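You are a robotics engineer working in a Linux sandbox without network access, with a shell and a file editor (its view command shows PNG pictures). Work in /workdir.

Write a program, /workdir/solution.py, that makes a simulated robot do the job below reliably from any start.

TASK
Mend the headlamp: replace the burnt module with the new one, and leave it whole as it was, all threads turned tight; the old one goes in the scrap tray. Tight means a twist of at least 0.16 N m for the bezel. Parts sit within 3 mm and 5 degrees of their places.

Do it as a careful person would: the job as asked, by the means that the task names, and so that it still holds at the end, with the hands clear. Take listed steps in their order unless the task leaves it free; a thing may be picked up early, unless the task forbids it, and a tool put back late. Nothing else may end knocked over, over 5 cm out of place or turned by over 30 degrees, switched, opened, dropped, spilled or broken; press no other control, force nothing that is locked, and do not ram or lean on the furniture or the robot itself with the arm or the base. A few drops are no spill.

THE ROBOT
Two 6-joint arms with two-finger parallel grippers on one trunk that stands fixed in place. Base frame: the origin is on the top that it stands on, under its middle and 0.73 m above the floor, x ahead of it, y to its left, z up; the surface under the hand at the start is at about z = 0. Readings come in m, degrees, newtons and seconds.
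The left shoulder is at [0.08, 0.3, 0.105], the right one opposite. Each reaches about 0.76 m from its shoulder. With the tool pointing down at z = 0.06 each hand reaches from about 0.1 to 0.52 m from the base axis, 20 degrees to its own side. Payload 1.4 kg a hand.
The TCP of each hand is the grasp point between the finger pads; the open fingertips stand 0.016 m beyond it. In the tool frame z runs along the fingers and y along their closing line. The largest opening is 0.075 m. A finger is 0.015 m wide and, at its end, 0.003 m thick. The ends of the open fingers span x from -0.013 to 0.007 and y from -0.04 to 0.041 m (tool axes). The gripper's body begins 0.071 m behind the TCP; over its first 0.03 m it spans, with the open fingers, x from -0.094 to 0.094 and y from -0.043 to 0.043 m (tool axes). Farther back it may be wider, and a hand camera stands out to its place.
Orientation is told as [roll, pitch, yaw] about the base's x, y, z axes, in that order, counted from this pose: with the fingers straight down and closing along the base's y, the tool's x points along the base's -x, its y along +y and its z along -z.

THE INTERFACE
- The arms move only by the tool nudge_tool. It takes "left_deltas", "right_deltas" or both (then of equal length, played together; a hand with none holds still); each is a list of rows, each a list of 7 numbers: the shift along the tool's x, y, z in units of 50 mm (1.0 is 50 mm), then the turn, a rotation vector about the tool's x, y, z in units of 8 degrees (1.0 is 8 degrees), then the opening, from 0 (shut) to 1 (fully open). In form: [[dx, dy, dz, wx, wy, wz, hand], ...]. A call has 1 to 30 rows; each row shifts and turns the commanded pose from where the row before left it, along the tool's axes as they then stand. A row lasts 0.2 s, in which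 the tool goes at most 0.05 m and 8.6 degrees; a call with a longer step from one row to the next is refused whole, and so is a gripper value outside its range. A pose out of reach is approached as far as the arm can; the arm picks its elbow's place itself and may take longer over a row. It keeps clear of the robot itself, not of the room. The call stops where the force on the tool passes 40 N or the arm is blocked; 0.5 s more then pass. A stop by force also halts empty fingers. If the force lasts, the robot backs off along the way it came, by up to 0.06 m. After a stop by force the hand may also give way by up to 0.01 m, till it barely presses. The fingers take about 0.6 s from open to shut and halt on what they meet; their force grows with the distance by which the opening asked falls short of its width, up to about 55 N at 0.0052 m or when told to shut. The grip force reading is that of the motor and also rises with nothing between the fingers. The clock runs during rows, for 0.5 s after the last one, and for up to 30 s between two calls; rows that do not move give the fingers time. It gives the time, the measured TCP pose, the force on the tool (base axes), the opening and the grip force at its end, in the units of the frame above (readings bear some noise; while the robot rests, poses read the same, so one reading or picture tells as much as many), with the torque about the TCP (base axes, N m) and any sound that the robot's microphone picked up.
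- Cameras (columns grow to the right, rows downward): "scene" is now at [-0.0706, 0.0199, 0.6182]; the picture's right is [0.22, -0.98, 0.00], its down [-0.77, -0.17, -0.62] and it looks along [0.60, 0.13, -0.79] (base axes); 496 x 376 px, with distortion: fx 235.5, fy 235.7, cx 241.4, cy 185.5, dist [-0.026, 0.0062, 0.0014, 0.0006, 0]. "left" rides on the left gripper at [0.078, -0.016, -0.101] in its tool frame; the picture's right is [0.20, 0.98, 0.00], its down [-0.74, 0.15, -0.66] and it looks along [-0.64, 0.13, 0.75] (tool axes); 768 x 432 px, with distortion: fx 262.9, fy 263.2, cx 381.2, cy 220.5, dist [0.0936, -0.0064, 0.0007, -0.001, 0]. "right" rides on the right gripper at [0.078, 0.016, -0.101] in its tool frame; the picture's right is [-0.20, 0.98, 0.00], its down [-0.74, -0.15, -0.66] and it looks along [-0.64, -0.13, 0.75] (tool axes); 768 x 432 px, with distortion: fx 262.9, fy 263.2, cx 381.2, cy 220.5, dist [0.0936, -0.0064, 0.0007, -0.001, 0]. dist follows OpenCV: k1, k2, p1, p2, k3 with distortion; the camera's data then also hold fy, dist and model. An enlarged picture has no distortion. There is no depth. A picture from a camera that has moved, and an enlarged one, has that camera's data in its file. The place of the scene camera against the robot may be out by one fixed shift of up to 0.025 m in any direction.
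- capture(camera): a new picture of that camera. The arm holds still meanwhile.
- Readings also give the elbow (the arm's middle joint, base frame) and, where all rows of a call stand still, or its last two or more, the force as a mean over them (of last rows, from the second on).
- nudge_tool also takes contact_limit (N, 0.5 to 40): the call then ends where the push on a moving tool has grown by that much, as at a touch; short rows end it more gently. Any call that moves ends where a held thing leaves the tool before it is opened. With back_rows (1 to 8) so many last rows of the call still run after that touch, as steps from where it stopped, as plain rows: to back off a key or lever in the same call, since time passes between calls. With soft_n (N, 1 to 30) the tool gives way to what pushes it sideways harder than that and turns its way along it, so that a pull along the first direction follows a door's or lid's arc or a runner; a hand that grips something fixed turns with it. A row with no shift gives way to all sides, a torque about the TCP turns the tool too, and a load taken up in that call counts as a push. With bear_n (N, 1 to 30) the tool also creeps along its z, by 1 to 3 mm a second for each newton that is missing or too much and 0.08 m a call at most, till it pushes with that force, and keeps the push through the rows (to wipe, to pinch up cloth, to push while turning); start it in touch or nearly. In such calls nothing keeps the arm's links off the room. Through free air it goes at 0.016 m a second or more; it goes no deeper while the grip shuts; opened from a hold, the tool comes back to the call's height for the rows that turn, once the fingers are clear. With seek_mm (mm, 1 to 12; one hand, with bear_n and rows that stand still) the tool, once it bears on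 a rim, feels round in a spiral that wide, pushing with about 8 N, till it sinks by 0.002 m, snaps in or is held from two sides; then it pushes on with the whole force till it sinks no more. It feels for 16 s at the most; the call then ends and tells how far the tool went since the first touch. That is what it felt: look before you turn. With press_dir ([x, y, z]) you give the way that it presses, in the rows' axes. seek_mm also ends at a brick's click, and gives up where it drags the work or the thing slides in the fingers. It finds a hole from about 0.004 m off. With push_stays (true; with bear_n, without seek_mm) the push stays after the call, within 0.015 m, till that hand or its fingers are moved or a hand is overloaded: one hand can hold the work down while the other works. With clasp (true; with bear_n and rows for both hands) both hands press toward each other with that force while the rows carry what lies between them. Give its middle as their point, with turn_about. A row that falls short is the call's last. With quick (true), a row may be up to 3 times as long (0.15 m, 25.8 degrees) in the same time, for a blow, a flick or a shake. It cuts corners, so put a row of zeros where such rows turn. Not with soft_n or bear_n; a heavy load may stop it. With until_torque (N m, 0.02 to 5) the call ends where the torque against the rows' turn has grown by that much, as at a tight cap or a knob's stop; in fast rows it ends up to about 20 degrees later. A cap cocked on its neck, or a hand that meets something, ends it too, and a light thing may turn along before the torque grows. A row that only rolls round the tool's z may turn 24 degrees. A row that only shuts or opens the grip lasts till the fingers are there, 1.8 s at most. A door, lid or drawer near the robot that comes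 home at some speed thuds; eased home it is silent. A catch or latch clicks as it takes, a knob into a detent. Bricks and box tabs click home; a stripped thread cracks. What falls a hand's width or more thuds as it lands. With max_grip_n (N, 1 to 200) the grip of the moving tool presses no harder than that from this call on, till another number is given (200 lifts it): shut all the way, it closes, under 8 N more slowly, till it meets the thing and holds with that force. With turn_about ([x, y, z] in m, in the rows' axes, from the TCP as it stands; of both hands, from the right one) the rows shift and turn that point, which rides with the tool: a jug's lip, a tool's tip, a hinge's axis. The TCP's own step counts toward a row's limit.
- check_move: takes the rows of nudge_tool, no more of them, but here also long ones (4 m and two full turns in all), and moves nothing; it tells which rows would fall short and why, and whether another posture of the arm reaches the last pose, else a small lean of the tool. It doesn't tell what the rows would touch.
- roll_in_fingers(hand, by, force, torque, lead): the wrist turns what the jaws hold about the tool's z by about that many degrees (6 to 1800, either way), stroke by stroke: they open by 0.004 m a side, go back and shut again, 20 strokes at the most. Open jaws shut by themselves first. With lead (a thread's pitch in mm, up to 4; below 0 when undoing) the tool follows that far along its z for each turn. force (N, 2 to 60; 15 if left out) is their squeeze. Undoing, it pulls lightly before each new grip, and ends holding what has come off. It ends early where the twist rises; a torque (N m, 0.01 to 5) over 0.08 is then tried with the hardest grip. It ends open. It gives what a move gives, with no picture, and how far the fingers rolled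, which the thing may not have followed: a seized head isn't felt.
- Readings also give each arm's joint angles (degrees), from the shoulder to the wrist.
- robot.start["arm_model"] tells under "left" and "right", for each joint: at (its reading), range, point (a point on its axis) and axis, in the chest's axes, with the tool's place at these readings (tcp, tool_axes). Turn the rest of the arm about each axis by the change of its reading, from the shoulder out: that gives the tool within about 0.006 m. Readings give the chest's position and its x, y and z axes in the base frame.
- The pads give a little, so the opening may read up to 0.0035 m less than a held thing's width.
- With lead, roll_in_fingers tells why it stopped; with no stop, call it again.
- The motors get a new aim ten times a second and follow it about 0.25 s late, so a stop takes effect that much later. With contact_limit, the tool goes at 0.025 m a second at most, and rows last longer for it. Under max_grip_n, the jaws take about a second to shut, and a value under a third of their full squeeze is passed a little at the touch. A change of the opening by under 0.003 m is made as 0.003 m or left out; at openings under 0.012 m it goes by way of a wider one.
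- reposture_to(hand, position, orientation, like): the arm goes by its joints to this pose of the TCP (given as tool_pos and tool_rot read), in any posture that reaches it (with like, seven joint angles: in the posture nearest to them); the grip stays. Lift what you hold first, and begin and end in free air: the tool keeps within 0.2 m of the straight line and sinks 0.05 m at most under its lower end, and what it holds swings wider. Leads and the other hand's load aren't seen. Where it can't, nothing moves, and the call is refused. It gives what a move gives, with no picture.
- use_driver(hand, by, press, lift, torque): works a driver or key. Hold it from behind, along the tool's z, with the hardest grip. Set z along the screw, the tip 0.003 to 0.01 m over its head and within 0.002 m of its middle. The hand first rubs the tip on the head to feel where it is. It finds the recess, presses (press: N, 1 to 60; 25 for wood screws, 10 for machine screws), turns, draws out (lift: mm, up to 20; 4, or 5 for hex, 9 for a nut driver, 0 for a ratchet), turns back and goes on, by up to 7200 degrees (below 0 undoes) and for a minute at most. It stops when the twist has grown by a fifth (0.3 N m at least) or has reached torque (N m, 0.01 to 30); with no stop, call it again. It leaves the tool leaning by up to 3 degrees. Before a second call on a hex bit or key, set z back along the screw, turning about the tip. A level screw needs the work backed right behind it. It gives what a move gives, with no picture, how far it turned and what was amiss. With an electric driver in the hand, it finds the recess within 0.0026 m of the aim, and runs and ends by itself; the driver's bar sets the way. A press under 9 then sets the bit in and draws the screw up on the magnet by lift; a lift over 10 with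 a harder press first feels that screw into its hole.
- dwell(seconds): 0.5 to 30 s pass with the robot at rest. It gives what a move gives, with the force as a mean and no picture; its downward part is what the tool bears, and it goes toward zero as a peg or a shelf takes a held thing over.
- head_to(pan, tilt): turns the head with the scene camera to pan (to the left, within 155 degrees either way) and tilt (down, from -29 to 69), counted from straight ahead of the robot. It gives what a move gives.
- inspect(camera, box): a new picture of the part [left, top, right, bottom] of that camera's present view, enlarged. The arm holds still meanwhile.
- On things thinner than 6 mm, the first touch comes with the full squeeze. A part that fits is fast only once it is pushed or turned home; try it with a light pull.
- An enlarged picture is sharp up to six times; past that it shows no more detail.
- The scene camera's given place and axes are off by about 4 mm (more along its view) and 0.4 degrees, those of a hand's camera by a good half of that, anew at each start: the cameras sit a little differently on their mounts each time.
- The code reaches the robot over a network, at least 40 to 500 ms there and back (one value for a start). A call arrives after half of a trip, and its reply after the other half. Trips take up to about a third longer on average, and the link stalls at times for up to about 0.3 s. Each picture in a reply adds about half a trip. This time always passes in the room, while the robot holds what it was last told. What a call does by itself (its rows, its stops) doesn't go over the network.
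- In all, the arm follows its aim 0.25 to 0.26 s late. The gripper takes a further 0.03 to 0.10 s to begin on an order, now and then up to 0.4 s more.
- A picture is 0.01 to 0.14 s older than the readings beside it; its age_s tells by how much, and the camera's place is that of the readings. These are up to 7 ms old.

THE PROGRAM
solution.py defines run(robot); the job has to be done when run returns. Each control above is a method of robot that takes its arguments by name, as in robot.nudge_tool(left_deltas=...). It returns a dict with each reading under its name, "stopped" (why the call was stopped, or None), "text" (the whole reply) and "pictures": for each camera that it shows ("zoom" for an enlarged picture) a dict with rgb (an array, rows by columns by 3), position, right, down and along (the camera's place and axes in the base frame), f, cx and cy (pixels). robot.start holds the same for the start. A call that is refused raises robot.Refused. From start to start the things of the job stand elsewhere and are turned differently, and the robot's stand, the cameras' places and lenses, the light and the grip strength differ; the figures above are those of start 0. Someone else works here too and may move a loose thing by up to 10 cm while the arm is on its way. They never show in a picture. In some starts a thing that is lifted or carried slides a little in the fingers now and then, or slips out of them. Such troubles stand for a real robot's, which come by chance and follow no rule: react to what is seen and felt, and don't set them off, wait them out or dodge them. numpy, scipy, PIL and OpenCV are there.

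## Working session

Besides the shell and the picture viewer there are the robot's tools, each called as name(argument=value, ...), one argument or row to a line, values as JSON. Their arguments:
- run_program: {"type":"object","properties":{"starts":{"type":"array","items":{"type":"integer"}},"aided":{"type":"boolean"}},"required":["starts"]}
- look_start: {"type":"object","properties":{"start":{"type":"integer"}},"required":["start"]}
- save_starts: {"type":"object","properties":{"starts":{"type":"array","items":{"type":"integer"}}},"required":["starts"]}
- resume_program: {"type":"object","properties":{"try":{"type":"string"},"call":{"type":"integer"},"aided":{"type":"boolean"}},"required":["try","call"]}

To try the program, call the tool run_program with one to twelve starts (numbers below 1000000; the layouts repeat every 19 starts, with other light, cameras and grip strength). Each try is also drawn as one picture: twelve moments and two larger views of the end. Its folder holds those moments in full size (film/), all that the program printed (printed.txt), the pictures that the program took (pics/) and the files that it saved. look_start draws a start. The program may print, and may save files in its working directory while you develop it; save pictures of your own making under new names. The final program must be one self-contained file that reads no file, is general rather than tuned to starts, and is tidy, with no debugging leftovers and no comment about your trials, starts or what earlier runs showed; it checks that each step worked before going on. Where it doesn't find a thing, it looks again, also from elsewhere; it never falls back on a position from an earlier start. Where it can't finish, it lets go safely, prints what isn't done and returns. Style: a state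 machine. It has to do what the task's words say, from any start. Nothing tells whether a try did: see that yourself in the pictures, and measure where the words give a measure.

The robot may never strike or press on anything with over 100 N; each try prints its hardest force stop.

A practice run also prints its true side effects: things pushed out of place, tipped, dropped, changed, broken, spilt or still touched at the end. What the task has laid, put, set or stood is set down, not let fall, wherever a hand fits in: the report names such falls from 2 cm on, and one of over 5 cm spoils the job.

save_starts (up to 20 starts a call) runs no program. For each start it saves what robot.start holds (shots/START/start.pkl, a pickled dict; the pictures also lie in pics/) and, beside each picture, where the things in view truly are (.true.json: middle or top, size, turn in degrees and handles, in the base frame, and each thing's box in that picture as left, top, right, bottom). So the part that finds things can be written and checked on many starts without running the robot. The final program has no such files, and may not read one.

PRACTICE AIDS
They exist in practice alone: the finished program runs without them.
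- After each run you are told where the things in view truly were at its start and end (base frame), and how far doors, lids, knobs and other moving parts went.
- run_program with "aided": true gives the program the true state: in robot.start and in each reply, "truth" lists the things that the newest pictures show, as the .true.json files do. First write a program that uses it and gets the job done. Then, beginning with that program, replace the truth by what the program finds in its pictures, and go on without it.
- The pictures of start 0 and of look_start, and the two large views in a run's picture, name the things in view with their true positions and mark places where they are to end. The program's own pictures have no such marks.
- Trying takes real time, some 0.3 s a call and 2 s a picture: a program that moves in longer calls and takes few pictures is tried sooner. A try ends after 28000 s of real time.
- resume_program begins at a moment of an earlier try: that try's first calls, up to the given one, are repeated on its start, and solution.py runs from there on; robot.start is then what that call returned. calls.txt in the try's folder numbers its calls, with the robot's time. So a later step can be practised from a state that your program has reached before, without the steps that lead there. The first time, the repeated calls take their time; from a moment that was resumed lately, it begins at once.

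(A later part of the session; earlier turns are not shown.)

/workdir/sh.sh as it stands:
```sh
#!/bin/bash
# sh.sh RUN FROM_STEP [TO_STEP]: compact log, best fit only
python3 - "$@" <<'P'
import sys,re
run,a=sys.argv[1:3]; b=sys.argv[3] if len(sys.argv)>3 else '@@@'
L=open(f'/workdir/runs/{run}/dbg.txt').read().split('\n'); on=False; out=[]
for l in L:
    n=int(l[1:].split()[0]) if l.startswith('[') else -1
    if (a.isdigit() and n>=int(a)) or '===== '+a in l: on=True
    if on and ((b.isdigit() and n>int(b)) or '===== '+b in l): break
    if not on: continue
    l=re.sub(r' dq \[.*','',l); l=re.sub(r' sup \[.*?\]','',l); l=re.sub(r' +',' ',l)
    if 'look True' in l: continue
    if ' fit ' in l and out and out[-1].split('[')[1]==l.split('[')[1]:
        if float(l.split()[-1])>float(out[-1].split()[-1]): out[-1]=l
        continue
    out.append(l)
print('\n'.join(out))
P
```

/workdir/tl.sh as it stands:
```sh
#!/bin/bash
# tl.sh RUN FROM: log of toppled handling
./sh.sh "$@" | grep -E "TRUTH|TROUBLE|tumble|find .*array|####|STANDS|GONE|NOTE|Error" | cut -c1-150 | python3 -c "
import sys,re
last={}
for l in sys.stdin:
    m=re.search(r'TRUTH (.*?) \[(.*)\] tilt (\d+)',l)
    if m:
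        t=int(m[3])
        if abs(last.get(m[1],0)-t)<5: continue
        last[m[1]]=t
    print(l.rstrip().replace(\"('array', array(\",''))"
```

run_program(
  starts=[412,413,414,415,416,417,418,419,420,421,422,423],
  aided=true,
)

```text
start 412: the program ran to its end; ended at 1054 s after 562 calls; force stops 0; side effects: none; picture: runs/053_start412/film.png
truly, at the start (base frame, m): new module middle [0.391, -0.026, 0.023], turned -45.0 degrees; lens middle [0.27, 0.1, 0.08], turned -90.0 degrees; bezel middle [0.27, 0.1, 0.067], turned -90.0 degrees; scrap tray top [0.365, 0.285, 0.016], turned -90.0 degrees; scrap tray middle [0.365, 0.285, 0.022], turned -90.0 degrees; headlamp board middle [0.315, 0.1, 0.012], turned -90.0 degrees; headlamp body middle [0.269, 0.1, 0.031], turned -90.0 degrees; headlamp leaflet middle [0.583, 0.1, 0.133], turned -90.0 degrees
truly, at the end (base frame, m): new module middle [0.395, -0.028, 0.023], turned -45.0 degrees; reflector middle [0.375, 0.094, 0.024], turned 95.0 degrees; lens middle [0.374, 0.094, 0.037], turned -77.0 degrees; bezel middle [0.192, 0.019, 0.036], turned 4.0 degrees; burnt module middle [0.321, 0.244, 0.024], turned 7.0 degrees; scrap tray top [0.364, 0.28, 0.016], turned -83.0 degrees; scrap tray middle [0.364, 0.28, 0.022], turned -83.0 degrees; headlamp body middle [0.27, 0.1, 0.031], turned -90.0 degrees; headlamp board middle [0.315, 0.1, 0.012], turned -90.0 degrees; headlamp leaflet middle [0.583, 0.1, 0.133], turned -90.0 degrees
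Trying to take off the reflector and lens: dropped.
Trying to put the lens back on the reflector: the reflector has toppled.
Trying to stand up what has toppled: the reflector has toppled.
Trying to put the burnt module in the scrap tray: dropped.
Trying to put the burnt module in the scrap tray: the burnt module has toppled.
Trying to put the burnt module in the scrap tray: the burnt module left the fingers.
Trying to put the burnt module in the scrap tray: the burnt module has toppled.
Trying to put the burnt module in the scrap tray: the burnt module has toppled.
Trying to put the burnt module in the scrap tray: the left arm stopped (stopped in row 1 (left hand): the held thing left the tool; the commanded pose is now the measured one).
Trying to put the burnt module in the scrap tray: the fingers did not close on the burnt module.
Trying to put the burnt module in the scrap tray: the fingers did not close on the burnt module.
Trying to put the burnt module in the scrap tray: the fingers did not close on the burnt module.
Trying to put the burnt module in the scrap tray: the fingers did not close on the burnt module.
Trying to put the burnt module in the scrap tray: the fingers did not close on the burnt module.
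Trying to put the burnt module in the scrap tray: the fingers did not close on the burnt module.
Trying to put the burnt module in the scrap tray: the fingers did not close on the burnt module.
Not done: put the burnt module in the scrap tray; put in the new module; put back the reflector and lens; put back the bezel; screw the bezel tight; draw the hands clear.

start 413: the program ran to its end; ended at 1294 s after 689 calls; force stops 0; side effects: none; picture: runs/053_start413/film.png
truly, at the start (base frame, m): new module middle [0.459, -0.228, 0.023], turned -156.0 degrees; lens middle [0.32, -0.05, 0.08], turned -90.0 degrees; bezel middle [0.32, -0.05, 0.067], turned -90.0 degrees; scrap tray top [0.413, -0.018, 0.016], turned -97.0 degrees; headlamp board middle [0.365, -0.05, 0.012], turned -90.0 degrees; headlamp body middle [0.319, -0.05, 0.031], turned -90.0 degrees; scrap tray middle [0.413, -0.018, 0.022], turned -97.0 degrees; headlamp leaflet middle [0.633, -0.05, 0.133], turned -90.0 degrees
truly, at the end (base frame, m): new module middle [0.32, -0.05, 0.054], turned -61.0 degrees; reflector middle [0.32, -0.049, 0.067], turned -54.0 degrees; lens middle [0.319, -0.049, 0.08], turned -54.0 degrees; bezel middle [0.32, -0.05, 0.067], turned 67.0 degrees; burnt module middle [0.412, 0.008, 0.028], turned -79.0 degrees; scrap tray top [0.414, -0.019, 0.016], turned -96.0 degrees; headlamp body middle [0.319, -0.05, 0.031], turned -91.0 degrees; headlamp board middle [0.365, -0.05, 0.012], turned -90.0 degrees; scrap tray middle [0.414, -0.019, 0.022], turned -96.0 degrees
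Trying to put the burnt module in the scrap tray: dropped.
Trying to put the burnt module in the scrap tray: the burnt module has toppled.
Trying to put the burnt module in the scrap tray: the burnt module has toppled.
Trying to put the burnt module in the scrap tray: the burnt module has toppled.
Trying to put the burnt module in the scrap tray: the burnt module has toppled.
Trying to put the burnt module in the scrap tray: the burnt module has toppled.
Trying to put back the bezel: dropped.
Trying to put back the bezel: the bezel has toppled.
Trying to stand up what has toppled: the bezel has toppled.
Trying to stand up what has toppled: the bezel has toppled.
The headlamp is mended and the burnt module is in the scrap tray.

start 414: the program ran to its end; ended at 1164 s after 483 calls; force stops 0; side effects: none; picture: runs/053_start414/film.png
truly, at the start (base frame, m): new module middle [0.421, -0.187, 0.023], turned 125.0 degrees; lens middle [0.32, 0.0, 0.08], turned -90.0 degrees; bezel middle [0.32, 0.0, 0.067], turned -90.0 degrees; scrap tray top [0.415, 0.185, 0.016], turned -90.0 degrees; scrap tray middle [0.415, 0.185, 0.022], turned -90.0 degrees; headlamp board middle [0.365, 0.0, 0.012], turned -90.0 degrees; headlamp body middle [0.319, 0.0, 0.031], turned -90.0 degrees; headlamp leaflet middle [0.633, 0.0, 0.133], turned -90.0 degrees
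truly, at the end (base frame, m): new module middle [0.421, -0.185, 0.023], turned 125.0 degrees; bezel middle [0.32, 0.07, 0.038], turned -4.0 degrees; burnt module middle [0.329, -0.006, 0.061], turned -58.0 degrees; scrap tray top [0.416, 0.187, 0.016], turned -90.0 degrees; scrap tray middle [0.416, 0.187, 0.022], turned -90.0 degrees; headlamp body middle [0.32, 0.003, 0.031], turned -90.0 degrees; headlamp board middle [0.365, 0.003, 0.012], turned -90.0 degrees
Trying to take off the bezel: dropped.
Trying to take off the reflector and lens: the lens has come off the reflector.
Trying to put the lens back on the reflector: the lens does not stand as it seemed to.
Trying to stand up what has toppled: the fingers did not close on the lens.
Trying to stand up what has toppled: the fingers did not close on the lens.
Trying to stand up what has toppled: the lens does not lie where it seemed to.
Trying to put the lens back on the reflector: the reflector has toppled.
Trying to stand up what has toppled: the reflector has toppled.
Trying to stand up what has toppled: the fingers did not close on the reflector.
Trying to stand up what has toppled: the fingers did not close on the reflector.
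Trying to stand up what has toppled: the fingers did not close on the reflector.
Trying to stand up what has toppled: the reflector does not lie where it seemed to.
Trying to put the lens back on the reflector: the lens has toppled.
Trying to stand up what has toppled: the lens has toppled.
Trying to stand up what has toppled: the lens has toppled.
Trying to stand up what has toppled: the lens has toppled.
Trying to stand up what has toppled: the lens has toppled.
Trying to stand up what has toppled: the lens has toppled.
Not done: stand up what has toppled; put the lens back on the reflector; put the burnt module in the scrap tray; put in the new module; put back the reflector and lens; put back the bezel; screw the bezel tight; draw the hands clear.

start 415: the program ran to its end; ended at 337 s after 189 calls; force stops 0; side effects: none; picture: runs/053_start415/film.png
truly, at the start (base frame, m): new module middle [0.436, -0.279, 0.023], turned -108.0 degrees; lens middle [0.32, -0.1, 0.08], turned -90.0 degrees; bezel middle [0.32, -0.1, 0.067], turned -90.0 degrees; scrap tray top [0.415, 0.085, 0.016], turned -90.0 degrees; headlamp board middle [0.365, -0.1, 0.012], turned -90.0 degrees; headlamp body middle [0.319, -0.1, 0.031], turned -90.0 degrees; scrap tray middle [0.415, 0.085, 0.022], turned -90.0 degrees; headlamp leaflet middle [0.633, -0.1, 0.133], turned -90.0 degrees
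truly, at the end (base frame, m): new module middle [0.436, -0.279, 0.023], turned -108.0 degrees; reflector middle [0.241, -0.021, 0.024], turned -68.0 degrees; lens middle [0.242, -0.021, 0.037], turned -68.0 degrees; bezel middle [0.24, -0.181, 0.036], turned 25.0 degrees; burnt module middle [0.533, 0.018, 0.021], turned 21.0 degrees; scrap tray top [0.415, 0.085, 0.016], turned -90.0 degrees; headlamp body middle [0.319, -0.1, 0.031], turned -89.0 degrees; headlamp board middle [0.365, -0.1, 0.012], turned -90.0 degrees; scrap tray middle [0.415, 0.085, 0.022], turned -90.0 degrees; headlamp leaflet middle [0.633, -0.1, 0.133], turned -90.0 degrees
Trying to put the burnt module in the scrap tray: dropped.
Trying to put the burnt module in the scrap tray: the burnt module is out of reach.
Trying to put the burnt module in the scrap tray: the burnt module is out of reach.
Trying to put the burnt module in the scrap tray: the burnt module is out of reach.
Trying to put the burnt module in the scrap tray: the burnt module is out of reach.
Trying to put the burnt module in the scrap tray: the burnt module is out of reach.
Trying to put the burnt module in the scrap tray: the burnt module is out of reach.
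Trying to put the burnt module in the scrap tray: the burnt module is out of reach.
Trying to put the burnt module in the scrap tray: the burnt module is out of reach.
Trying to put the burnt module in the scrap tray: the burnt module is out of reach.
Trying to put the burnt module in the scrap tray: the burnt module is out of reach.
Trying to put the burnt module in the scrap tray: the burnt module is out of reach.
Trying to put the burnt module in the scrap tray: the burnt module is out of reach.
Not done: put the burnt module in the scrap tray; put in the new module; put back the reflector and lens; put back the bezel; screw the bezel tight; draw the hands clear.

start 416: the program ran to its end; ended at 328 s after 199 calls; force stops 0; side effects: none; picture: runs/053_start416/film.png
truly, at the start (base frame, m): new module middle [0.456, -0.082, 0.023], turned 136.0 degrees; lens middle [0.32, 0.0, 0.08], turned -90.0 degrees; bezel middle [0.32, 0.0, 0.067], turned -90.0 degrees; scrap tray top [0.415, 0.185, 0.016], turned -90.0 degrees; scrap tray middle [0.415, 0.185, 0.022], turned -90.0 degrees; headlamp board middle [0.365, 0.0, 0.012], turned -90.0 degrees; headlamp body middle [0.319, 0.0, 0.031], turned -90.0 degrees; headlamp leaflet middle [0.633, 0.0, 0.133], turned -90.0 degrees
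truly, at the end (base frame, m): new module middle [0.456, -0.082, 0.023], turned 136.0 degrees; reflector middle [0.24, 0.16, 0.024], turned -78.0 degrees; lens middle [0.241, 0.16, 0.037], turned -75.0 degrees; bezel middle [0.253, 0.065, 0.036], turned 39.0 degrees; burnt module middle [0.494, 0.097, 0.024], turned -176.0 degrees; scrap tray top [0.415, 0.185, 0.016], turned -90.0 degrees; scrap tray middle [0.415, 0.185, 0.022], turned -90.0 degrees; headlamp body middle [0.319, 0.0, 0.031], turned -89.0 degrees; headlamp board middle [0.365, 0.0, 0.012], turned -90.0 degrees
Trying to take off the bezel: dropped.
Trying to put the burnt module in the scrap tray: dropped.
Trying to put the burnt module in the scrap tray: the burnt module is out of reach.
Trying to put the burnt module in the scrap tray: the burnt module is out of reach.
Trying to put the burnt module in the scrap tray: the burnt module is out of reach.
Trying to put the burnt module in the scrap tray: the burnt module is out of reach.
Trying to put the burnt module in the scrap tray: the burnt module is out of reach.
Trying to put the burnt module in the scrap tray: the burnt module is out of reach.
Trying to put the burnt module in the scrap tray: the burnt module is out of reach.
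Trying to put the burnt module in the scrap tray: the burnt module is out of reach.
Trying to put the burnt module in the scrap tray: the burnt module is out of reach.
Trying to put the burnt module in the scrap tray: the burnt module is out of reach.
Trying to put the burnt module in the scrap tray: the burnt module is out of reach.
Trying to put the burnt module in the scrap tray: the burnt module is out of reach.
Not done: put the burnt module in the scrap tray; put in the new module; put back the reflector and lens; put back the bezel; screw the bezel tight; draw the hands clear.

start 417: the program ran to its end; ended at 912 s after 591 calls; force stops 0; side effects: none; picture: runs/053_start417/film.png
truly, at the start (base frame, m): new module middle [0.394, 0.005, 0.023], turned 124.0 degrees; lens middle [0.32, 0.05, 0.08], turned -90.0 degrees; bezel middle [0.32, 0.05, 0.067], turned -90.0 degrees; scrap tray top [0.415, 0.235, 0.016], turned -90.0 degrees; scrap tray middle [0.415, 0.235, 0.022], turned -90.0 degrees; headlamp board middle [0.365, 0.05, 0.012], turned -90.0 degrees; headlamp body middle [0.319, 0.05, 0.031], turned -90.0 degrees; headlamp leaflet middle [0.633, 0.05, 0.133], turned -90.0 degrees
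truly, at the end (base frame, m): lens middle [0.318, 0.051, 0.08], turned -148.0 degrees; bezel middle [0.32, 0.05, 0.067], turned -26.0 degrees; burnt module middle [0.418, 0.233, 0.027], turned -116.0 degrees; scrap tray top [0.415, 0.234, 0.016], turned -89.0 degrees; scrap tray middle [0.415, 0.234, 0.022], turned -89.0 degrees; headlamp body middle [0.319, 0.05, 0.031], turned -91.0 degrees; headlamp board middle [0.365, 0.05, 0.012], turned -90.0 degrees
Trying to take off the reflector and lens: dropped.
Trying to put the lens back on the reflector: the reflector has toppled.
Trying to stand up what has toppled: the reflector has toppled.
Trying to put the burnt module in the scrap tray: dropped.
The headlamp is mended and the burnt module is in the scrap tray.

start 418: the program ran to its end; ended at 434 s after 265 calls; force stops 0; side effects: none; picture: runs/053_start418/film.png
truly, at the start (base frame, m): new module middle [0.402, -0.144, 0.023], turned 163.0 degrees; lens middle [0.32, -0.1, 0.08], turned -90.0 degrees; bezel middle [0.32, -0.1, 0.067], turned -90.0 degrees; scrap tray top [0.415, 0.085, 0.016], turned -90.0 degrees; headlamp board middle [0.365, -0.1, 0.012], turned -90.0 degrees; headlamp body middle [0.319, -0.1, 0.031], turned -90.0 degrees; scrap tray middle [0.415, 0.085, 0.022], turned -90.0 degrees; headlamp leaflet middle [0.633, -0.1, 0.133], turned -90.0 degrees
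truly, at the end (base frame, m): new module middle [0.402, -0.144, 0.023], turned 163.0 degrees; reflector middle [0.32, -0.101, 0.067], turned -87.0 degrees; lens middle [0.242, -0.021, 0.02], turned -67.0 degrees; bezel middle [0.24, -0.181, 0.036], turned 23.0 degrees; burnt module middle [0.32, -0.101, 0.054], turned -87.0 degrees; scrap tray top [0.415, 0.085, 0.016], turned -90.0 degrees; headlamp body middle [0.319, -0.1, 0.031], turned -89.0 degrees; headlamp board middle [0.365, -0.1, 0.012], turned -90.0 degrees; scrap tray middle [0.415, 0.085, 0.022], turned -90.0 degrees; headlamp leaflet middle [0.633, -0.1, 0.133], turned -90.0 degrees
Trying to take off the reflector and lens: dropped.
Trying to put the lens back on the reflector: the reflector has toppled.
Trying to stand up what has toppled: the reflector does not lie where it seemed to.
Trying to put the lens back on the reflector: the left arm stopped (out of reach).
Trying to put the lens back on the reflector: the left arm stopped (out of reach).
Trying to put the lens back on the reflector: the left arm stopped (out of reach).
Trying to put the lens back on the reflector: the left arm stopped (out of reach).
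Trying to put the lens back on the reflector: the left arm stopped (out of reach).
Trying to put the lens back on the reflector: the left arm stopped (out of reach).
Trying to put the lens back on the reflector: the left arm stopped (out of reach).
Trying to put the lens back on the reflector: the left arm stopped (out of reach).
Trying to put the lens back on the reflector: the left arm stopped (out of reach).
Trying to put the lens back on the reflector: the left arm stopped (out of reach).
Trying to put the lens back on the reflector: the left arm stopped (out of reach).
Trying to put the lens back on the reflector: the left arm stopped (out of reach).
Not done: put the lens back on the reflector; put the burnt module in the scrap tray; put in the new module; put back the reflector and lens; put back the bezel; screw the bezel tight; draw the hands clear.

start 419: the program ran to its end; ended at 1212 s after 677 calls; force stops 0; side effects: none; picture: runs/053_start419/film.png
truly, at the start (base frame, m): new module middle [0.392, -0.086, 0.023], turned -175.0 degrees; lens middle [0.27, -0.05, 0.08], turned -90.0 degrees; bezel middle [0.27, -0.05, 0.067], turned -90.0 degrees; scrap tray top [0.365, 0.135, 0.016], turned -90.0 degrees; scrap tray middle [0.365, 0.135, 0.022], turned -90.0 degrees; headlamp board middle [0.315, -0.05, 0.012], turned -90.0 degrees; headlamp body middle [0.269, -0.05, 0.031], turned -90.0 degrees; headlamp leaflet middle [0.583, -0.05, 0.133], turned -90.0 degrees
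truly, at the end (base frame, m): new module middle [0.269, -0.05, 0.054], turned -145.0 degrees; reflector middle [0.269, -0.05, 0.067], turned -21.0 degrees; lens middle [0.27, -0.05, 0.08], turned -82.0 degrees; bezel middle [0.27, -0.05, 0.067], turned 25.0 degrees; burnt module middle [0.366, 0.134, 0.027], turned 1.0 degrees; scrap tray top [0.365, 0.135, 0.016], turned -90.0 degrees; scrap tray middle [0.365, 0.135, 0.022], turned -90.0 degrees; headlamp body middle [0.269, -0.05, 0.031], turned -91.0 degrees; headlamp board middle [0.315, -0.05, 0.012], turned -90.0 degrees
Trying to take off the reflector and lens: dropped.
Trying to put the lens back on the reflector: the reflector has toppled.
Trying to stand up what has toppled: the reflector has toppled.
Trying to stand up what has toppled: the reflector has toppled.
Trying to put in the new module: dropped.
Trying to put in the new module: the new module has toppled.
The headlamp is mended and the burnt module is in the scrap tray.

start 420: the program ran to its end; ended at 1177 s after 719 calls; force stops 0; side effects: none; picture: runs/053_start420/film.png
truly, at the start (base frame, m): new module middle [0.424, -0.172, 0.023], turned -56.0 degrees; lens middle [0.32, 0.0, 0.08], turned -90.0 degrees; bezel middle [0.32, 0.0, 0.067], turned -90.0 degrees; scrap tray top [0.415, 0.185, 0.016], turned -90.0 degrees; scrap tray middle [0.415, 0.185, 0.022], turned -90.0 degrees; headlamp board middle [0.365, 0.0, 0.012], turned -90.0 degrees; headlamp body middle [0.319, 0.0, 0.031], turned -90.0 degrees; headlamp leaflet middle [0.633, 0.0, 0.133], turned -90.0 degrees
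truly, at the end (base frame, m): lens middle [0.319, 0.001, 0.08], turned -90.0 degrees; bezel middle [0.32, 0.0, 0.067], turned -26.0 degrees; burnt module middle [0.417, 0.185, 0.027], turned -57.0 degrees; scrap tray top [0.415, 0.185, 0.016], turned -90.0 degrees; scrap tray middle [0.415, 0.185, 0.022], turned -90.0 degrees; headlamp body middle [0.319, 0.0, 0.031], turned -91.0 degrees; headlamp board middle [0.365, 0.0, 0.012], turned -90.0 degrees
Trying to take off the bezel: dropped.
Trying to put in the new module: dropped.
Trying to put in the new module: the new module does not stand as it seemed to.
Trying to stand up what has toppled: the new module does not lie where it seemed to.
Trying to put in the new module: the new module does not stand as it seemed to.
Trying to stand up what has toppled: the new module does not lie where it seemed to.
Trying to put in the new module: the new module does not stand as it seemed to.
Trying to stand up what has toppled: the new module does not lie where it seemed to.
Trying to put in the new module: the new module has toppled.
Trying to put back the bezel: the bezel has toppled.
The headlamp is mended and the burnt module is in the scrap tray.

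start 421: the program ran to its end; ended at 574 s after 349 calls; force stops 0; side effects: none; picture: runs/053_start421/film.png
truly, at the start (base frame, m): new module middle [0.386, -0.207, 0.023], turned 118.0 degrees; lens middle [0.27, -0.05, 0.08], turned -90.0 degrees; bezel middle [0.27, -0.05, 0.067], turned -90.0 degrees; scrap tray top [0.374, -0.081, 0.016], turned -142.0 degrees; scrap tray middle [0.374, -0.081, 0.022], turned -142.0 degrees; headlamp board middle [0.315, -0.05, 0.012], turned -90.0 degrees; headlamp body middle [0.269, -0.05, 0.031], turned -90.0 degrees; headlamp leaflet middle [0.583, -0.05, 0.133], turned -90.0 degrees
truly, at the end (base frame, m): new module middle [0.386, -0.207, 0.023], turned 118.0 degrees; reflector middle [0.329, -0.246, 0.024], turned -144.0 degrees; lens middle [0.329, -0.246, 0.037], turned -131.0 degrees; bezel middle [0.191, -0.132, 0.036], turned -30.0 degrees; burnt module middle [0.363, -0.03, 0.024], turned -15.0 degrees; scrap tray top [0.377, -0.084, 0.016], turned -140.0 degrees; scrap tray middle [0.377, -0.084, 0.022], turned -140.0 degrees; headlamp body middle [0.269, -0.05, 0.031], turned -90.0 degrees; headlamp board middle [0.315, -0.05, 0.012], turned -90.0 degrees; headlamp leaflet middle [0.583, -0.05, 0.133], turned -90.0 degrees
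Trying to take off the reflector and lens: dropped.
Trying to put the lens back on the reflector: the reflector has toppled.
Trying to stand up what has toppled: the fingers did not close on the reflector.
Trying to stand up what has toppled: the fingers did not close on the reflector.
Trying to stand up what has toppled: the fingers did not close on the reflector.
Trying to put the burnt module in the scrap tray: dropped.
Trying to put the burnt module in the scrap tray: the right arm stopped (out of reach).
Trying to put the burnt module in the scrap tray: the right arm stopped (out of reach).
Trying to put the burnt module in the scrap tray: the right arm stopped (out of reach).
Trying to put the burnt module in the scrap tray: the right arm stopped (out of reach).
Trying to put the burnt module in the scrap tray: the right arm stopped (out of reach).
Trying to put the burnt module in the scrap tray: the right arm stopped (out of reach).
Trying to put the burnt module in the scrap tray: the right arm stopped (out of reach).
Trying to put the burnt module in the scrap tray: the right arm stopped (out of reach).
Trying to put the burnt module in the scrap tray: the right arm stopped (out of reach).
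Trying to put the burnt module in the scrap tray: the right arm stopped (out of reach).
Trying to put the burnt module in the scrap tray: the right arm stopped (out of reach).
Trying to put the burnt module in the scrap tray: the right arm stopped (out of reach).
Not done: put the burnt module in the scrap tray; put in the new module; put back the reflector and lens; put back the bezel; screw the bezel tight; draw the hands clear.

start 422: the program ran to its end; ended at 1174 s after 622 calls; force stops 0; side effects: none; picture: runs/053_start422/film.png
truly, at the start (base frame, m): new module middle [0.329, -0.15, 0.023], turned 168.0 degrees; lens middle [0.22, 0.0, 0.08], turned -90.0 degrees; bezel middle [0.22, 0.0, 0.067], turned -90.0 degrees; scrap tray top [0.316, 0.021, 0.016], turned -118.0 degrees; scrap tray middle [0.316, 0.021, 0.022], turned -118.0 degrees; headlamp leaflet middle [0.533, 0.0, 0.133], turned -90.0 degrees; headlamp board middle [0.265, 0.0, 0.012], turned -90.0 degrees; headlamp body middle [0.219, 0.0, 0.031], turned -90.0 degrees
truly, at the end (base frame, m): new module middle [0.219, 0.0, 0.054], turned -160.0 degrees; reflector middle [0.219, 0.0, 0.067], turned 88.0 degrees; lens middle [0.219, -0.001, 0.08], turned -91.0 degrees; bezel middle [0.22, 0.0, 0.067], turned 63.0 degrees; burnt module middle [0.296, 0.019, 0.027], turned -147.0 degrees; scrap tray top [0.316, 0.021, 0.016], turned -118.0 degrees; scrap tray middle [0.316, 0.021, 0.022], turned -118.0 degrees; headlamp board middle [0.265, 0.0, 0.012], turned -90.0 degrees; headlamp body middle [0.219, 0.0, 0.031], turned -91.0 degrees
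truly, parts that move: light switch rocker turns from -7 (shut) to 7 (open) degrees: 7 at the start, 7 to 7 on the way, 7 at the end
Trying to take off the reflector and lens: dropped.
Trying to put the lens back on the reflector: the reflector has toppled.
Trying to stand up what has toppled: the reflector has toppled.
Trying to stand up what has toppled: the reflector has toppled.
Trying to put the burnt module in the scrap tray: dropped.
Trying to put the burnt module in the scrap tray: the burnt module has toppled.
The headlamp is mended and the burnt module is in the scrap tray.

start 423: the program ran to its end; ended at 789 s after 513 calls; force stops 0; side effects: none; picture: runs/053_start423/film.png
truly, at the start (base frame, m): new module middle [0.471, -0.144, 0.023], turned 138.0 degrees; lens middle [0.32, -0.05, 0.08], turned -90.0 degrees; bezel middle [0.32, -0.05, 0.067], turned -90.0 degrees; scrap tray top [0.415, 0.135, 0.016], turned -90.0 degrees; scrap tray middle [0.415, 0.135, 0.022], turned -90.0 degrees; headlamp board middle [0.365, -0.05, 0.012], turned -90.0 degrees; headlamp body middle [0.319, -0.05, 0.031], turned -90.0 degrees; headlamp leaflet middle [0.633, -0.05, 0.133], turned -90.0 degrees
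truly, at the end (base frame, m): reflector middle [0.319, -0.05, 0.067], turned -93.0 degrees; lens middle [0.318, -0.05, 0.08], turned -93.0 degrees; bezel middle [0.32, -0.05, 0.067], turned 124.0 degrees; burnt module middle [0.417, 0.134, 0.027], turned -58.0 degrees; scrap tray top [0.415, 0.135, 0.016], turned -90.0 degrees; scrap tray middle [0.415, 0.135, 0.022], turned -90.0 degrees; headlamp body middle [0.319, -0.05, 0.031], turned -91.0 degrees; headlamp board middle [0.365, -0.05, 0.012], turned -90.0 degrees
truly, parts that move: light switch rocker turns from -7 (shut) to 7 (open) degrees: 7 at the start, 7 to 7 on the way, 7 at the end
Trying to put in the new module: dropped.
Trying to put back the bezel: dropped.
Trying to put back the bezel: the bezel has toppled.
The headlamp is mended and the burnt module is in the scrap tray.
```

```bash
cd /workdir; for s in 418 421; do grep -E "NOTE|PLAN|TRUTH (burnt|refl|lens)" runs/053_start$s/dbg.txt | grep -B6 -m2 "out of reach" | cut -c1-330; echo; done; ./sh.sh 053_start418 205 250 | grep -v nospot | cut -c1-170 | head -70
```

```text
[161 237s]       TRUTH reflector [ 320.0 -101.0   55.0] tilt 0 yaw -87.0
[163 242s] PLAN reflector right lean 0 30
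[177 260s] PLAN reflector right lean 0 60
[190 283s] PLAN reflector right lean 0 60
[203 305s] PLAN reflector right lean 0 60
[249 403s] PLAN reflector left lean 0 0
[251 412s]    NOTE None ["left hand out of reach, approached as far as the arm can: row 11 (row 11: the arm would meet the robot's body; short by 0.004 m and 2.0 degrees)"]
[251 412s] PLAN reflector left lean 0 0
[252 414s]    NOTE None ["left hand out of reach, approached as far as the arm can: row 1 (row 1: the arm would meet the robot's body; short by 0.01 m and 6.0 degrees)"]

[295 504s]       TRUTH lens [ 329.0 -246.0   29.0] tilt 0 yaw -131.0
[301 506s] PLAN burnt module right lean 0 0
[316 521s]       TRUTH burnt module [270.0 -50.0  73.0] tilt 0 yaw -90.0
[319 524s]       TRUTH burnt module [363.0 -30.0   7.0] tilt 90 yaw -15.0
[321 528s] PLAN burnt module right lean 0 0
[333 544s] PLAN burnt module right lean 0 30
[335 553s]    NOTE None ["right hand out of reach, approached as far as the arm can: row 9 (row 9: the arm would meet the robot's body; short by 0.006 m and 2.0 degrees)"]
[335 553s] PLAN burnt module right lean 0 30
[336 554s]    NOTE None ["right hand out of reach, approached as far as the arm can: row 1 (row 1: the arm would meet the robot's body; short by 0.013 m and 5.0 degrees)"]

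[205 312s] move r foot [ 360.0 -134.6 68.4] tilt 0.4 spin 60 err [ 1.6 0.0 -0.6] F [-2.4, -1.3, -1.3] tw 0.0 w 0.0633
[206 313s] open r foot [ 360.1 -134.5 68.4] tilt 0.4 spin 60 err [ 1.7 0.1 -0.6] F [-2.2, -1.0, -0.2] tw 0.04 w 0.0633 0.0
[208 313s] find reflector 208 None
[209 317s] move r foot [ 309.5 -398.0 149.3] tilt 0.5 spin 0 err [ 1.6 0.5 -0.6] F [-2.0, 1.8, -1.5] tw -0.01 w 0.0633
[210 317s] find reflector 210 None
[211 320s] move l foot [223.8 83.6 167.7] tilt 0.2 spin 0 err [-0.7 -0.8 -2.3] F [-1.8, 2.7, -2.1] tw -0.02 w 0.075
[212 320s] find reflector 212 None
[213 323s] move l foot [223.9 84.4 169.0] tilt 0.2 spin 60 err [-0.6 0.0 -1.0] F [1.1, -1.5, 0.7] tw 0.03 w 0.075
[214 323s] find reflector 214 None
[215 328s] move l foot [223.9 84.2 169.3] tilt 0.2 spin -60 err [-0.6 -0.2 -0.7] F [0.4, -1.8, 0.7] tw -0.03 w 0.075
[216 328s] find reflector 216 None
[217 332s] move l foot [306.2 382.4 147.5] tilt 0.4 spin 0 err [-0.5 0.9 -2.5] F [-3.3, -0.6, -1.0] tw 0.06 w 0.075
[218 334s] move r foot [ 282.2 -159.6 167.4] tilt 4.3 spin 0 err [ 1.8 -0.2 -1.8] F [-0.2, -1.3, -0.2] tw -0.02 w 0.0633
[219 334s] find reflector 219 None
[220 337s] move r foot [ 283.3 -158.7 170.0] tilt 4.0 spin 60 err [2.9 0.7 0.6] F [1.8, -0.1, -0.4] tw 0.03 w 0.0633
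[221 337s] find reflector 221 None
[222 342s] move r foot [ 283.4 -159.6 169.9] tilt 3.8 spin -60 err [ 3.0 -0.2 0.5] F [0.2, 0.9, 0.6] tw -0.02 w 0.0633
[223 342s] find reflector 223 None
[224 347s] move r foot [ 307.4 -397.4 149.9] tilt 0.7 spin 0 err [-0.4 1.1 0.0] F [-3.3, 1.5, -3.3] tw 0.03 w 0.0633
[225 347s] find toppled reflector ('array', array([306.5, -68.5, 12.0]))
[225 347s] !!!! TROUBLE the reflector has toppled
[225 347s] ===== RECOVER
[225 347s] ===== RIGHT
[226 353s] move r foot [309.0 -70.6 85.6] tilt 0.8 spin -90 err [ 2.8 -1.8 -1.5] F [-3.1, -3.4, -1.9] tw -0.06 w 0.0633
[228 356s] move r foot [308.5 -68.9 86.7] tilt 0.4 spin -30 err [ 2.2 -0.3 -0.3] F [0.3, 1.8, 0.6] tw 0.02 w 0.0633
[230 359s] move r foot [308.5 -68.9 85.6] tilt 0.3 spin 30 err [ 2.1 -0.2 -1.4] F [-0.4, 0.3, -0.3] tw 0.01 w 0.0633
[232 362s] move r foot [308.2 -69.8 85.9] tilt 0.4 spin 90 err [ 1.9 -1.1 -1.1] F [1.6, 1.4, 0.7] tw 0.04 w 0.0633
[233 362s] tumble locate reflector [310.6 -85.1 27.4] [-30.7 -1.4 95.2] share 0.46
[234 362s] find reflector 234 None
[235 378s] move r foot [ 309.7 -398.3 149.1] tilt 0.5 spin 0 err [ 1.8 0.2 -0.8] F [-3.3, 1.5, -1.6] tw -0.07 w 0.0633
[236 378s] find reflector 236 None
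[237 382s] move l foot [222.6 82.9 168.5] tilt 0.2 spin 0 err [-1.9 -1.4 -1.5] F [-2.5, 3.1, -1.3] tw 0.04 w 0.075
[238 382s] find reflector 238 None
[239 385s] move l foot [223.9 84.2 168.8] tilt 0.1 spin 60 err [-0.6 -0.1 -1.2] F [1.2, -1.4, 1.7] tw 0.03 w 0.075
[240 385s] find reflector 240 None
[241 389s] move l foot [223.4 83.7 169.7] tilt 0.2 spin -60 err [-1.1 -0.7 -0.3] F [1.5, -1.5, 1.5] tw -0.02 w 0.075
[242 389s] find reflector 242 None
[243 393s] move l foot [305.7 382.1 146.7] tilt 0.4 spin 0 err [-1.1 0.6 -3.3] F [-1.7, -1.1, -1.1] tw 0.04 w 0.075
[244 396s] move r foot [ 283.7 -159.2 167.7] tilt 3.8 spin 0 err [ 3.3 0.3 -1.6] F [-2.4, -2.0, -2.1] tw -0.01 w 0.0633
[245 396s] find reflector 245 None
[246 399s] move r foot [ 282.5 -158.1 169.2] tilt 3.5 spin 60 err [ 2.1 1.3 -0.1] F [0.8, 0.5, 1.1] tw 0.03 w 0.0633
[247 399s] find reflector 247 None
[248 403s] move r foot [ 283.8 -159.7 169.9] tilt 3.5 spin -60 err [ 3.4 -0.3 0.6] F [1.8, 0.7, 0.7] tw -0.05 w 0.0633
[249 403s] find reflector 249 ('array', array([ 99.5, 227.5, 0.0]))
[249 403s] !!!! TROUBLE the reflector does not lie where it seemed to
[249 403s] ===== RECOVER
[249 403s] ===== JOIN_OPTICS
[249 403s] PLAN reflector left lean 0 0
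[250 409s] move r foot [ 308.6 -397.7 150.9] tilt 0.5 spin 0 err [0.7 0.8 0.9] F [-3.2, 2.2, -3.2] tw 0.04 w 0.0633
```

```bash
cd /workdir; for s in 415 416 421; do ./sh.sh 053_start$s SCRAP_OLD | grep -E "DROP|find .*array|PLAN|TRUTH burnt|TROUBLE" | head -12| cut -c1-150; echo; done; ./tl.sh 053_start412 SCRAP_OLD | head -40; cat t_reach.py | head -30
```

```text
[145 257s] PLAN burnt module left lean 18 0
[170 292s] TRUTH burnt module [ 321.0 -101.0 43.0] tilt 0 yaw -88.0
[171 293s] TRUTH burnt module [ 320.0 -100.0 79.0] tilt 0 yaw -88.0
[172 293s] TRUTH burnt module [ 321.0 -101.0 79.0] tilt 0 yaw -88.0
[173 293s] #### DROP burnt module row 1 of 9
[174 296s] TRUTH burnt module [500.0 -41.0 8.0] tilt 90 yaw 64.0
[175 300s] TRUTH burnt module [533.0 18.0 4.0] tilt 57 yaw 21.0
[175 300s] !!!! TROUBLE dropped
[176 301s] PLAN burnt module left lean 18 -60
[186 319s] find burnt module 186 ('array', array([548.5, 10.5, 0.0]))
[186 319s] !!!! TROUBLE the burnt module is out of reach
[186 319s] !!!! TROUBLE the burnt module is out of reach

[160 264s] PLAN burnt module left lean 0 -30
[179 285s] TRUTH burnt module [319.0 -1.0 43.0] tilt 0 yaw -89.0
[180 286s] TRUTH burnt module [320.0 -1.0 75.0] tilt 1 yaw -89.0
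[182 286s] #### DROP burnt module row 2 of 9
[183 289s] TRUTH burnt module [389.0 90.0 7.0] tilt 90 yaw 4.0
[184 292s] TRUTH burnt module [494.0 97.0 10.0] tilt 90 yaw -176.0
[184 292s] !!!! TROUBLE dropped
[185 294s] PLAN burnt module left lean 0 0
[191 301s] find burnt module 191 ('array', array([479.5, 96.5, 12.0]))
[191 301s] PLAN burnt module left lean 10 30
[196 307s] find burnt module 196 ('array', array([ 519.5, -345.5, 0.0]))
[196 307s] !!!! TROUBLE the burnt module is out of reach

[301 506s] PLAN burnt module right lean 0 0
[316 521s] TRUTH burnt module [270.0 -50.0 73.0] tilt 0 yaw -90.0
[318 521s] #### DROP burnt module row 5 of 10
[319 524s] TRUTH burnt module [363.0 -30.0 7.0] tilt 90 yaw -15.0
[320 527s] !!!! TROUBLE dropped
[321 528s] PLAN burnt module right lean 0 0
[333 544s] find burnt module 333 ('array', array([ 84.5, -262.5, 0.0]))
[333 544s] PLAN burnt module right lean 0 30
[335 553s] !!!! TROUBLE the right arm stopped (out of reach)
[335 553s] PLAN burnt module right lean 0 30
[336 554s] !!!! TROUBLE the right arm stopped (out of reach)
[336 554s] PLAN burnt module right lean 0 30

[306 456s] #### DROP burnt module row 2 of 9
[307 458s] TRUTH burnt module [313.0 246.0 11.0] tilt 90 yaw 1.0
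[308 462s] !!!! TROUBLE dropped
[337 520s] find toppled burnt module [314.5, 243.5, 12.0]))
[337 520s] !!!! TROUBLE the burnt module has toppled
[345 531s] tumble locate burnt module [318.0 245.1 23.1] [ 0.2 -99.9 -5.0] share 0.68
[345 531s] PLAN burnt module left tumble [-100.0 0.0 0.0] top [ 0.2 -99.9 -5.0] at [318.0 245.1 23.1]
[352 564s] TRUTH scrap tray [367.0 283.0 12.0] tilt 5 yaw -90.0
[353 567s] TRUTH scrap tray [369.0 283.0 12.0] tilt 0 yaw -90.0
[353 567s] !!!! TROUBLE the burnt module left the fingers
[383 626s] find toppled burnt module [398.5, 245.5, 12.0]))
[383 626s] !!!! TROUBLE the burnt module has toppled
[391 637s] tumble locate burnt module [397.0 252.0 25.5] [93.9 -2.9 34.4] share 0.43
[422 715s] find toppled burnt module [318.5, 241.5, 12.0]))
[422 715s] !!!! TROUBLE the burnt module has toppled
[430 726s] tumble locate burnt module [321.5 244.0 23.1] [ -0.3 -99.8 -6.2] share 0.69
[430 726s] PLAN burnt module left tumble [-99.8 0.0 0.0] top [ -0.3 -99.8 -6.2] at [321.5 244.0 23.1]
[437 757s] NOTE stopped in row 1 (left hand): the held thing left the tool; the commanded pose is now the measured one ['stopped in row 1 (left hand):
[437 757s] !!!! TROUBLE the left arm stopped (stopped in row 1 (left hand): the held thing left the tool; the commanded pose is now the measured one)
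[447 768s] tumble locate burnt module [336.1 242.5 23.3] [ -0.5 -99.7 -7.3] share 0.67
[447 768s] PLAN burnt module left tumble [-99.5 0.0 0.0] top [ -0.5 -99.7 -7.3] at [336.1 242.5 23.3]
[455 800s] !!!! TROUBLE the fingers did not close on the burnt module
[464 811s] tumble locate burnt module [334.2 242.1 23.5] [-3.6 99.8 4.3] share 0.59
[464 811s] PLAN burnt module left tumble [-102.0 0.0 0.0] top [ 3.6 -99.8 -4.3] at [334.2 242.1 23.5]
[472 841s] !!!! TROUBLE the fingers did not close on the burnt module
[481 852s] tumble locate burnt module [333.3 241.8 23.1] [-4.1 99.9 2.9] share 0.64
[481 852s] PLAN burnt module left tumble [-102.4 0.0 0.0] top [ 4.1 -99.9 -2.9] at [333.3 241.8 23.1]
[489 882s] !!!! TROUBLE the fingers did not close on the burnt module
[498 893s] tumble locate burnt module [327.6 241.8 23.9] [-5.2 99.7 5.4] share 0.63
[498 893s] PLAN burnt module left tumble [-103.2 0.0 0.0] top [ 5.2 -99.7 -5.4] at [327.6 241.8 23.9]
[506 923s] !!!! TROUBLE the fingers did not close on the burnt module
[515 934s] tumble locate burnt module [325.5 242.0 23.2] [-4.9 99.8 3.9] share 0.67
[515 934s] PLAN burnt module left tumble [-103.0 0.0 0.0] top [ 4.9 -99.8 -3.9] at [325.5 242.0 23.2]
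[523 965s] !!!! TROUBLE the fingers did not close on the burnt module
[532 976s] tumble locate burnt module [324.0 242.1 22.7] [ 2.8 -99.7 -7.1] share 0.65
[532 976s] PLAN burnt module left tumble [-101.9 0.0 0.0] top [ 2.8 -99.7 -7.1] at [324.0 242.1 22.7]
[540 1006s] !!!! TROUBLE the fingers did not close on the burnt module
[549 1017s] tumble locate burnt module [323.6 242.1 23.9] [-12.0 99.3 1.8] share 0.56
[549 1017s] PLAN burnt module left tumble [-107.2 0.0 0.0] top [ 12.0 -99.3 -1.8] at [323.6 242.1 23.9]
[558 1047s] !!!! TROUBLE the fingers did not close on the burnt module
from t_cal import *
S=pickle.load(open('shots/2/start.pkl','rb')); ch=Chain(S,'right'); print(np.degrees(ch.limits).tolist(),np.degrees(ch.home),ch.points*1000,ch.axes)
def pose(P,spin,lean):
    b=np.arctan2(P[1]+.3,P[0]-.06); return frame(turn((b-np.radians(spin))*UP)@turn([0,-np.radians(lean),0])@FINGERS_DOWN,P)
for z in (.078,.128):
  for spin in (-105,-90,-60,0,60,90,105):
    for lean in (0,10):
        q=ch.inverse(pose(np.array([.32,0,z]),spin,lean),np.r_[.8,ch.home[1:5],np.radians(spin)]); print(z,spin,lean,None if q is None else np.degrees(q).round(1))
```

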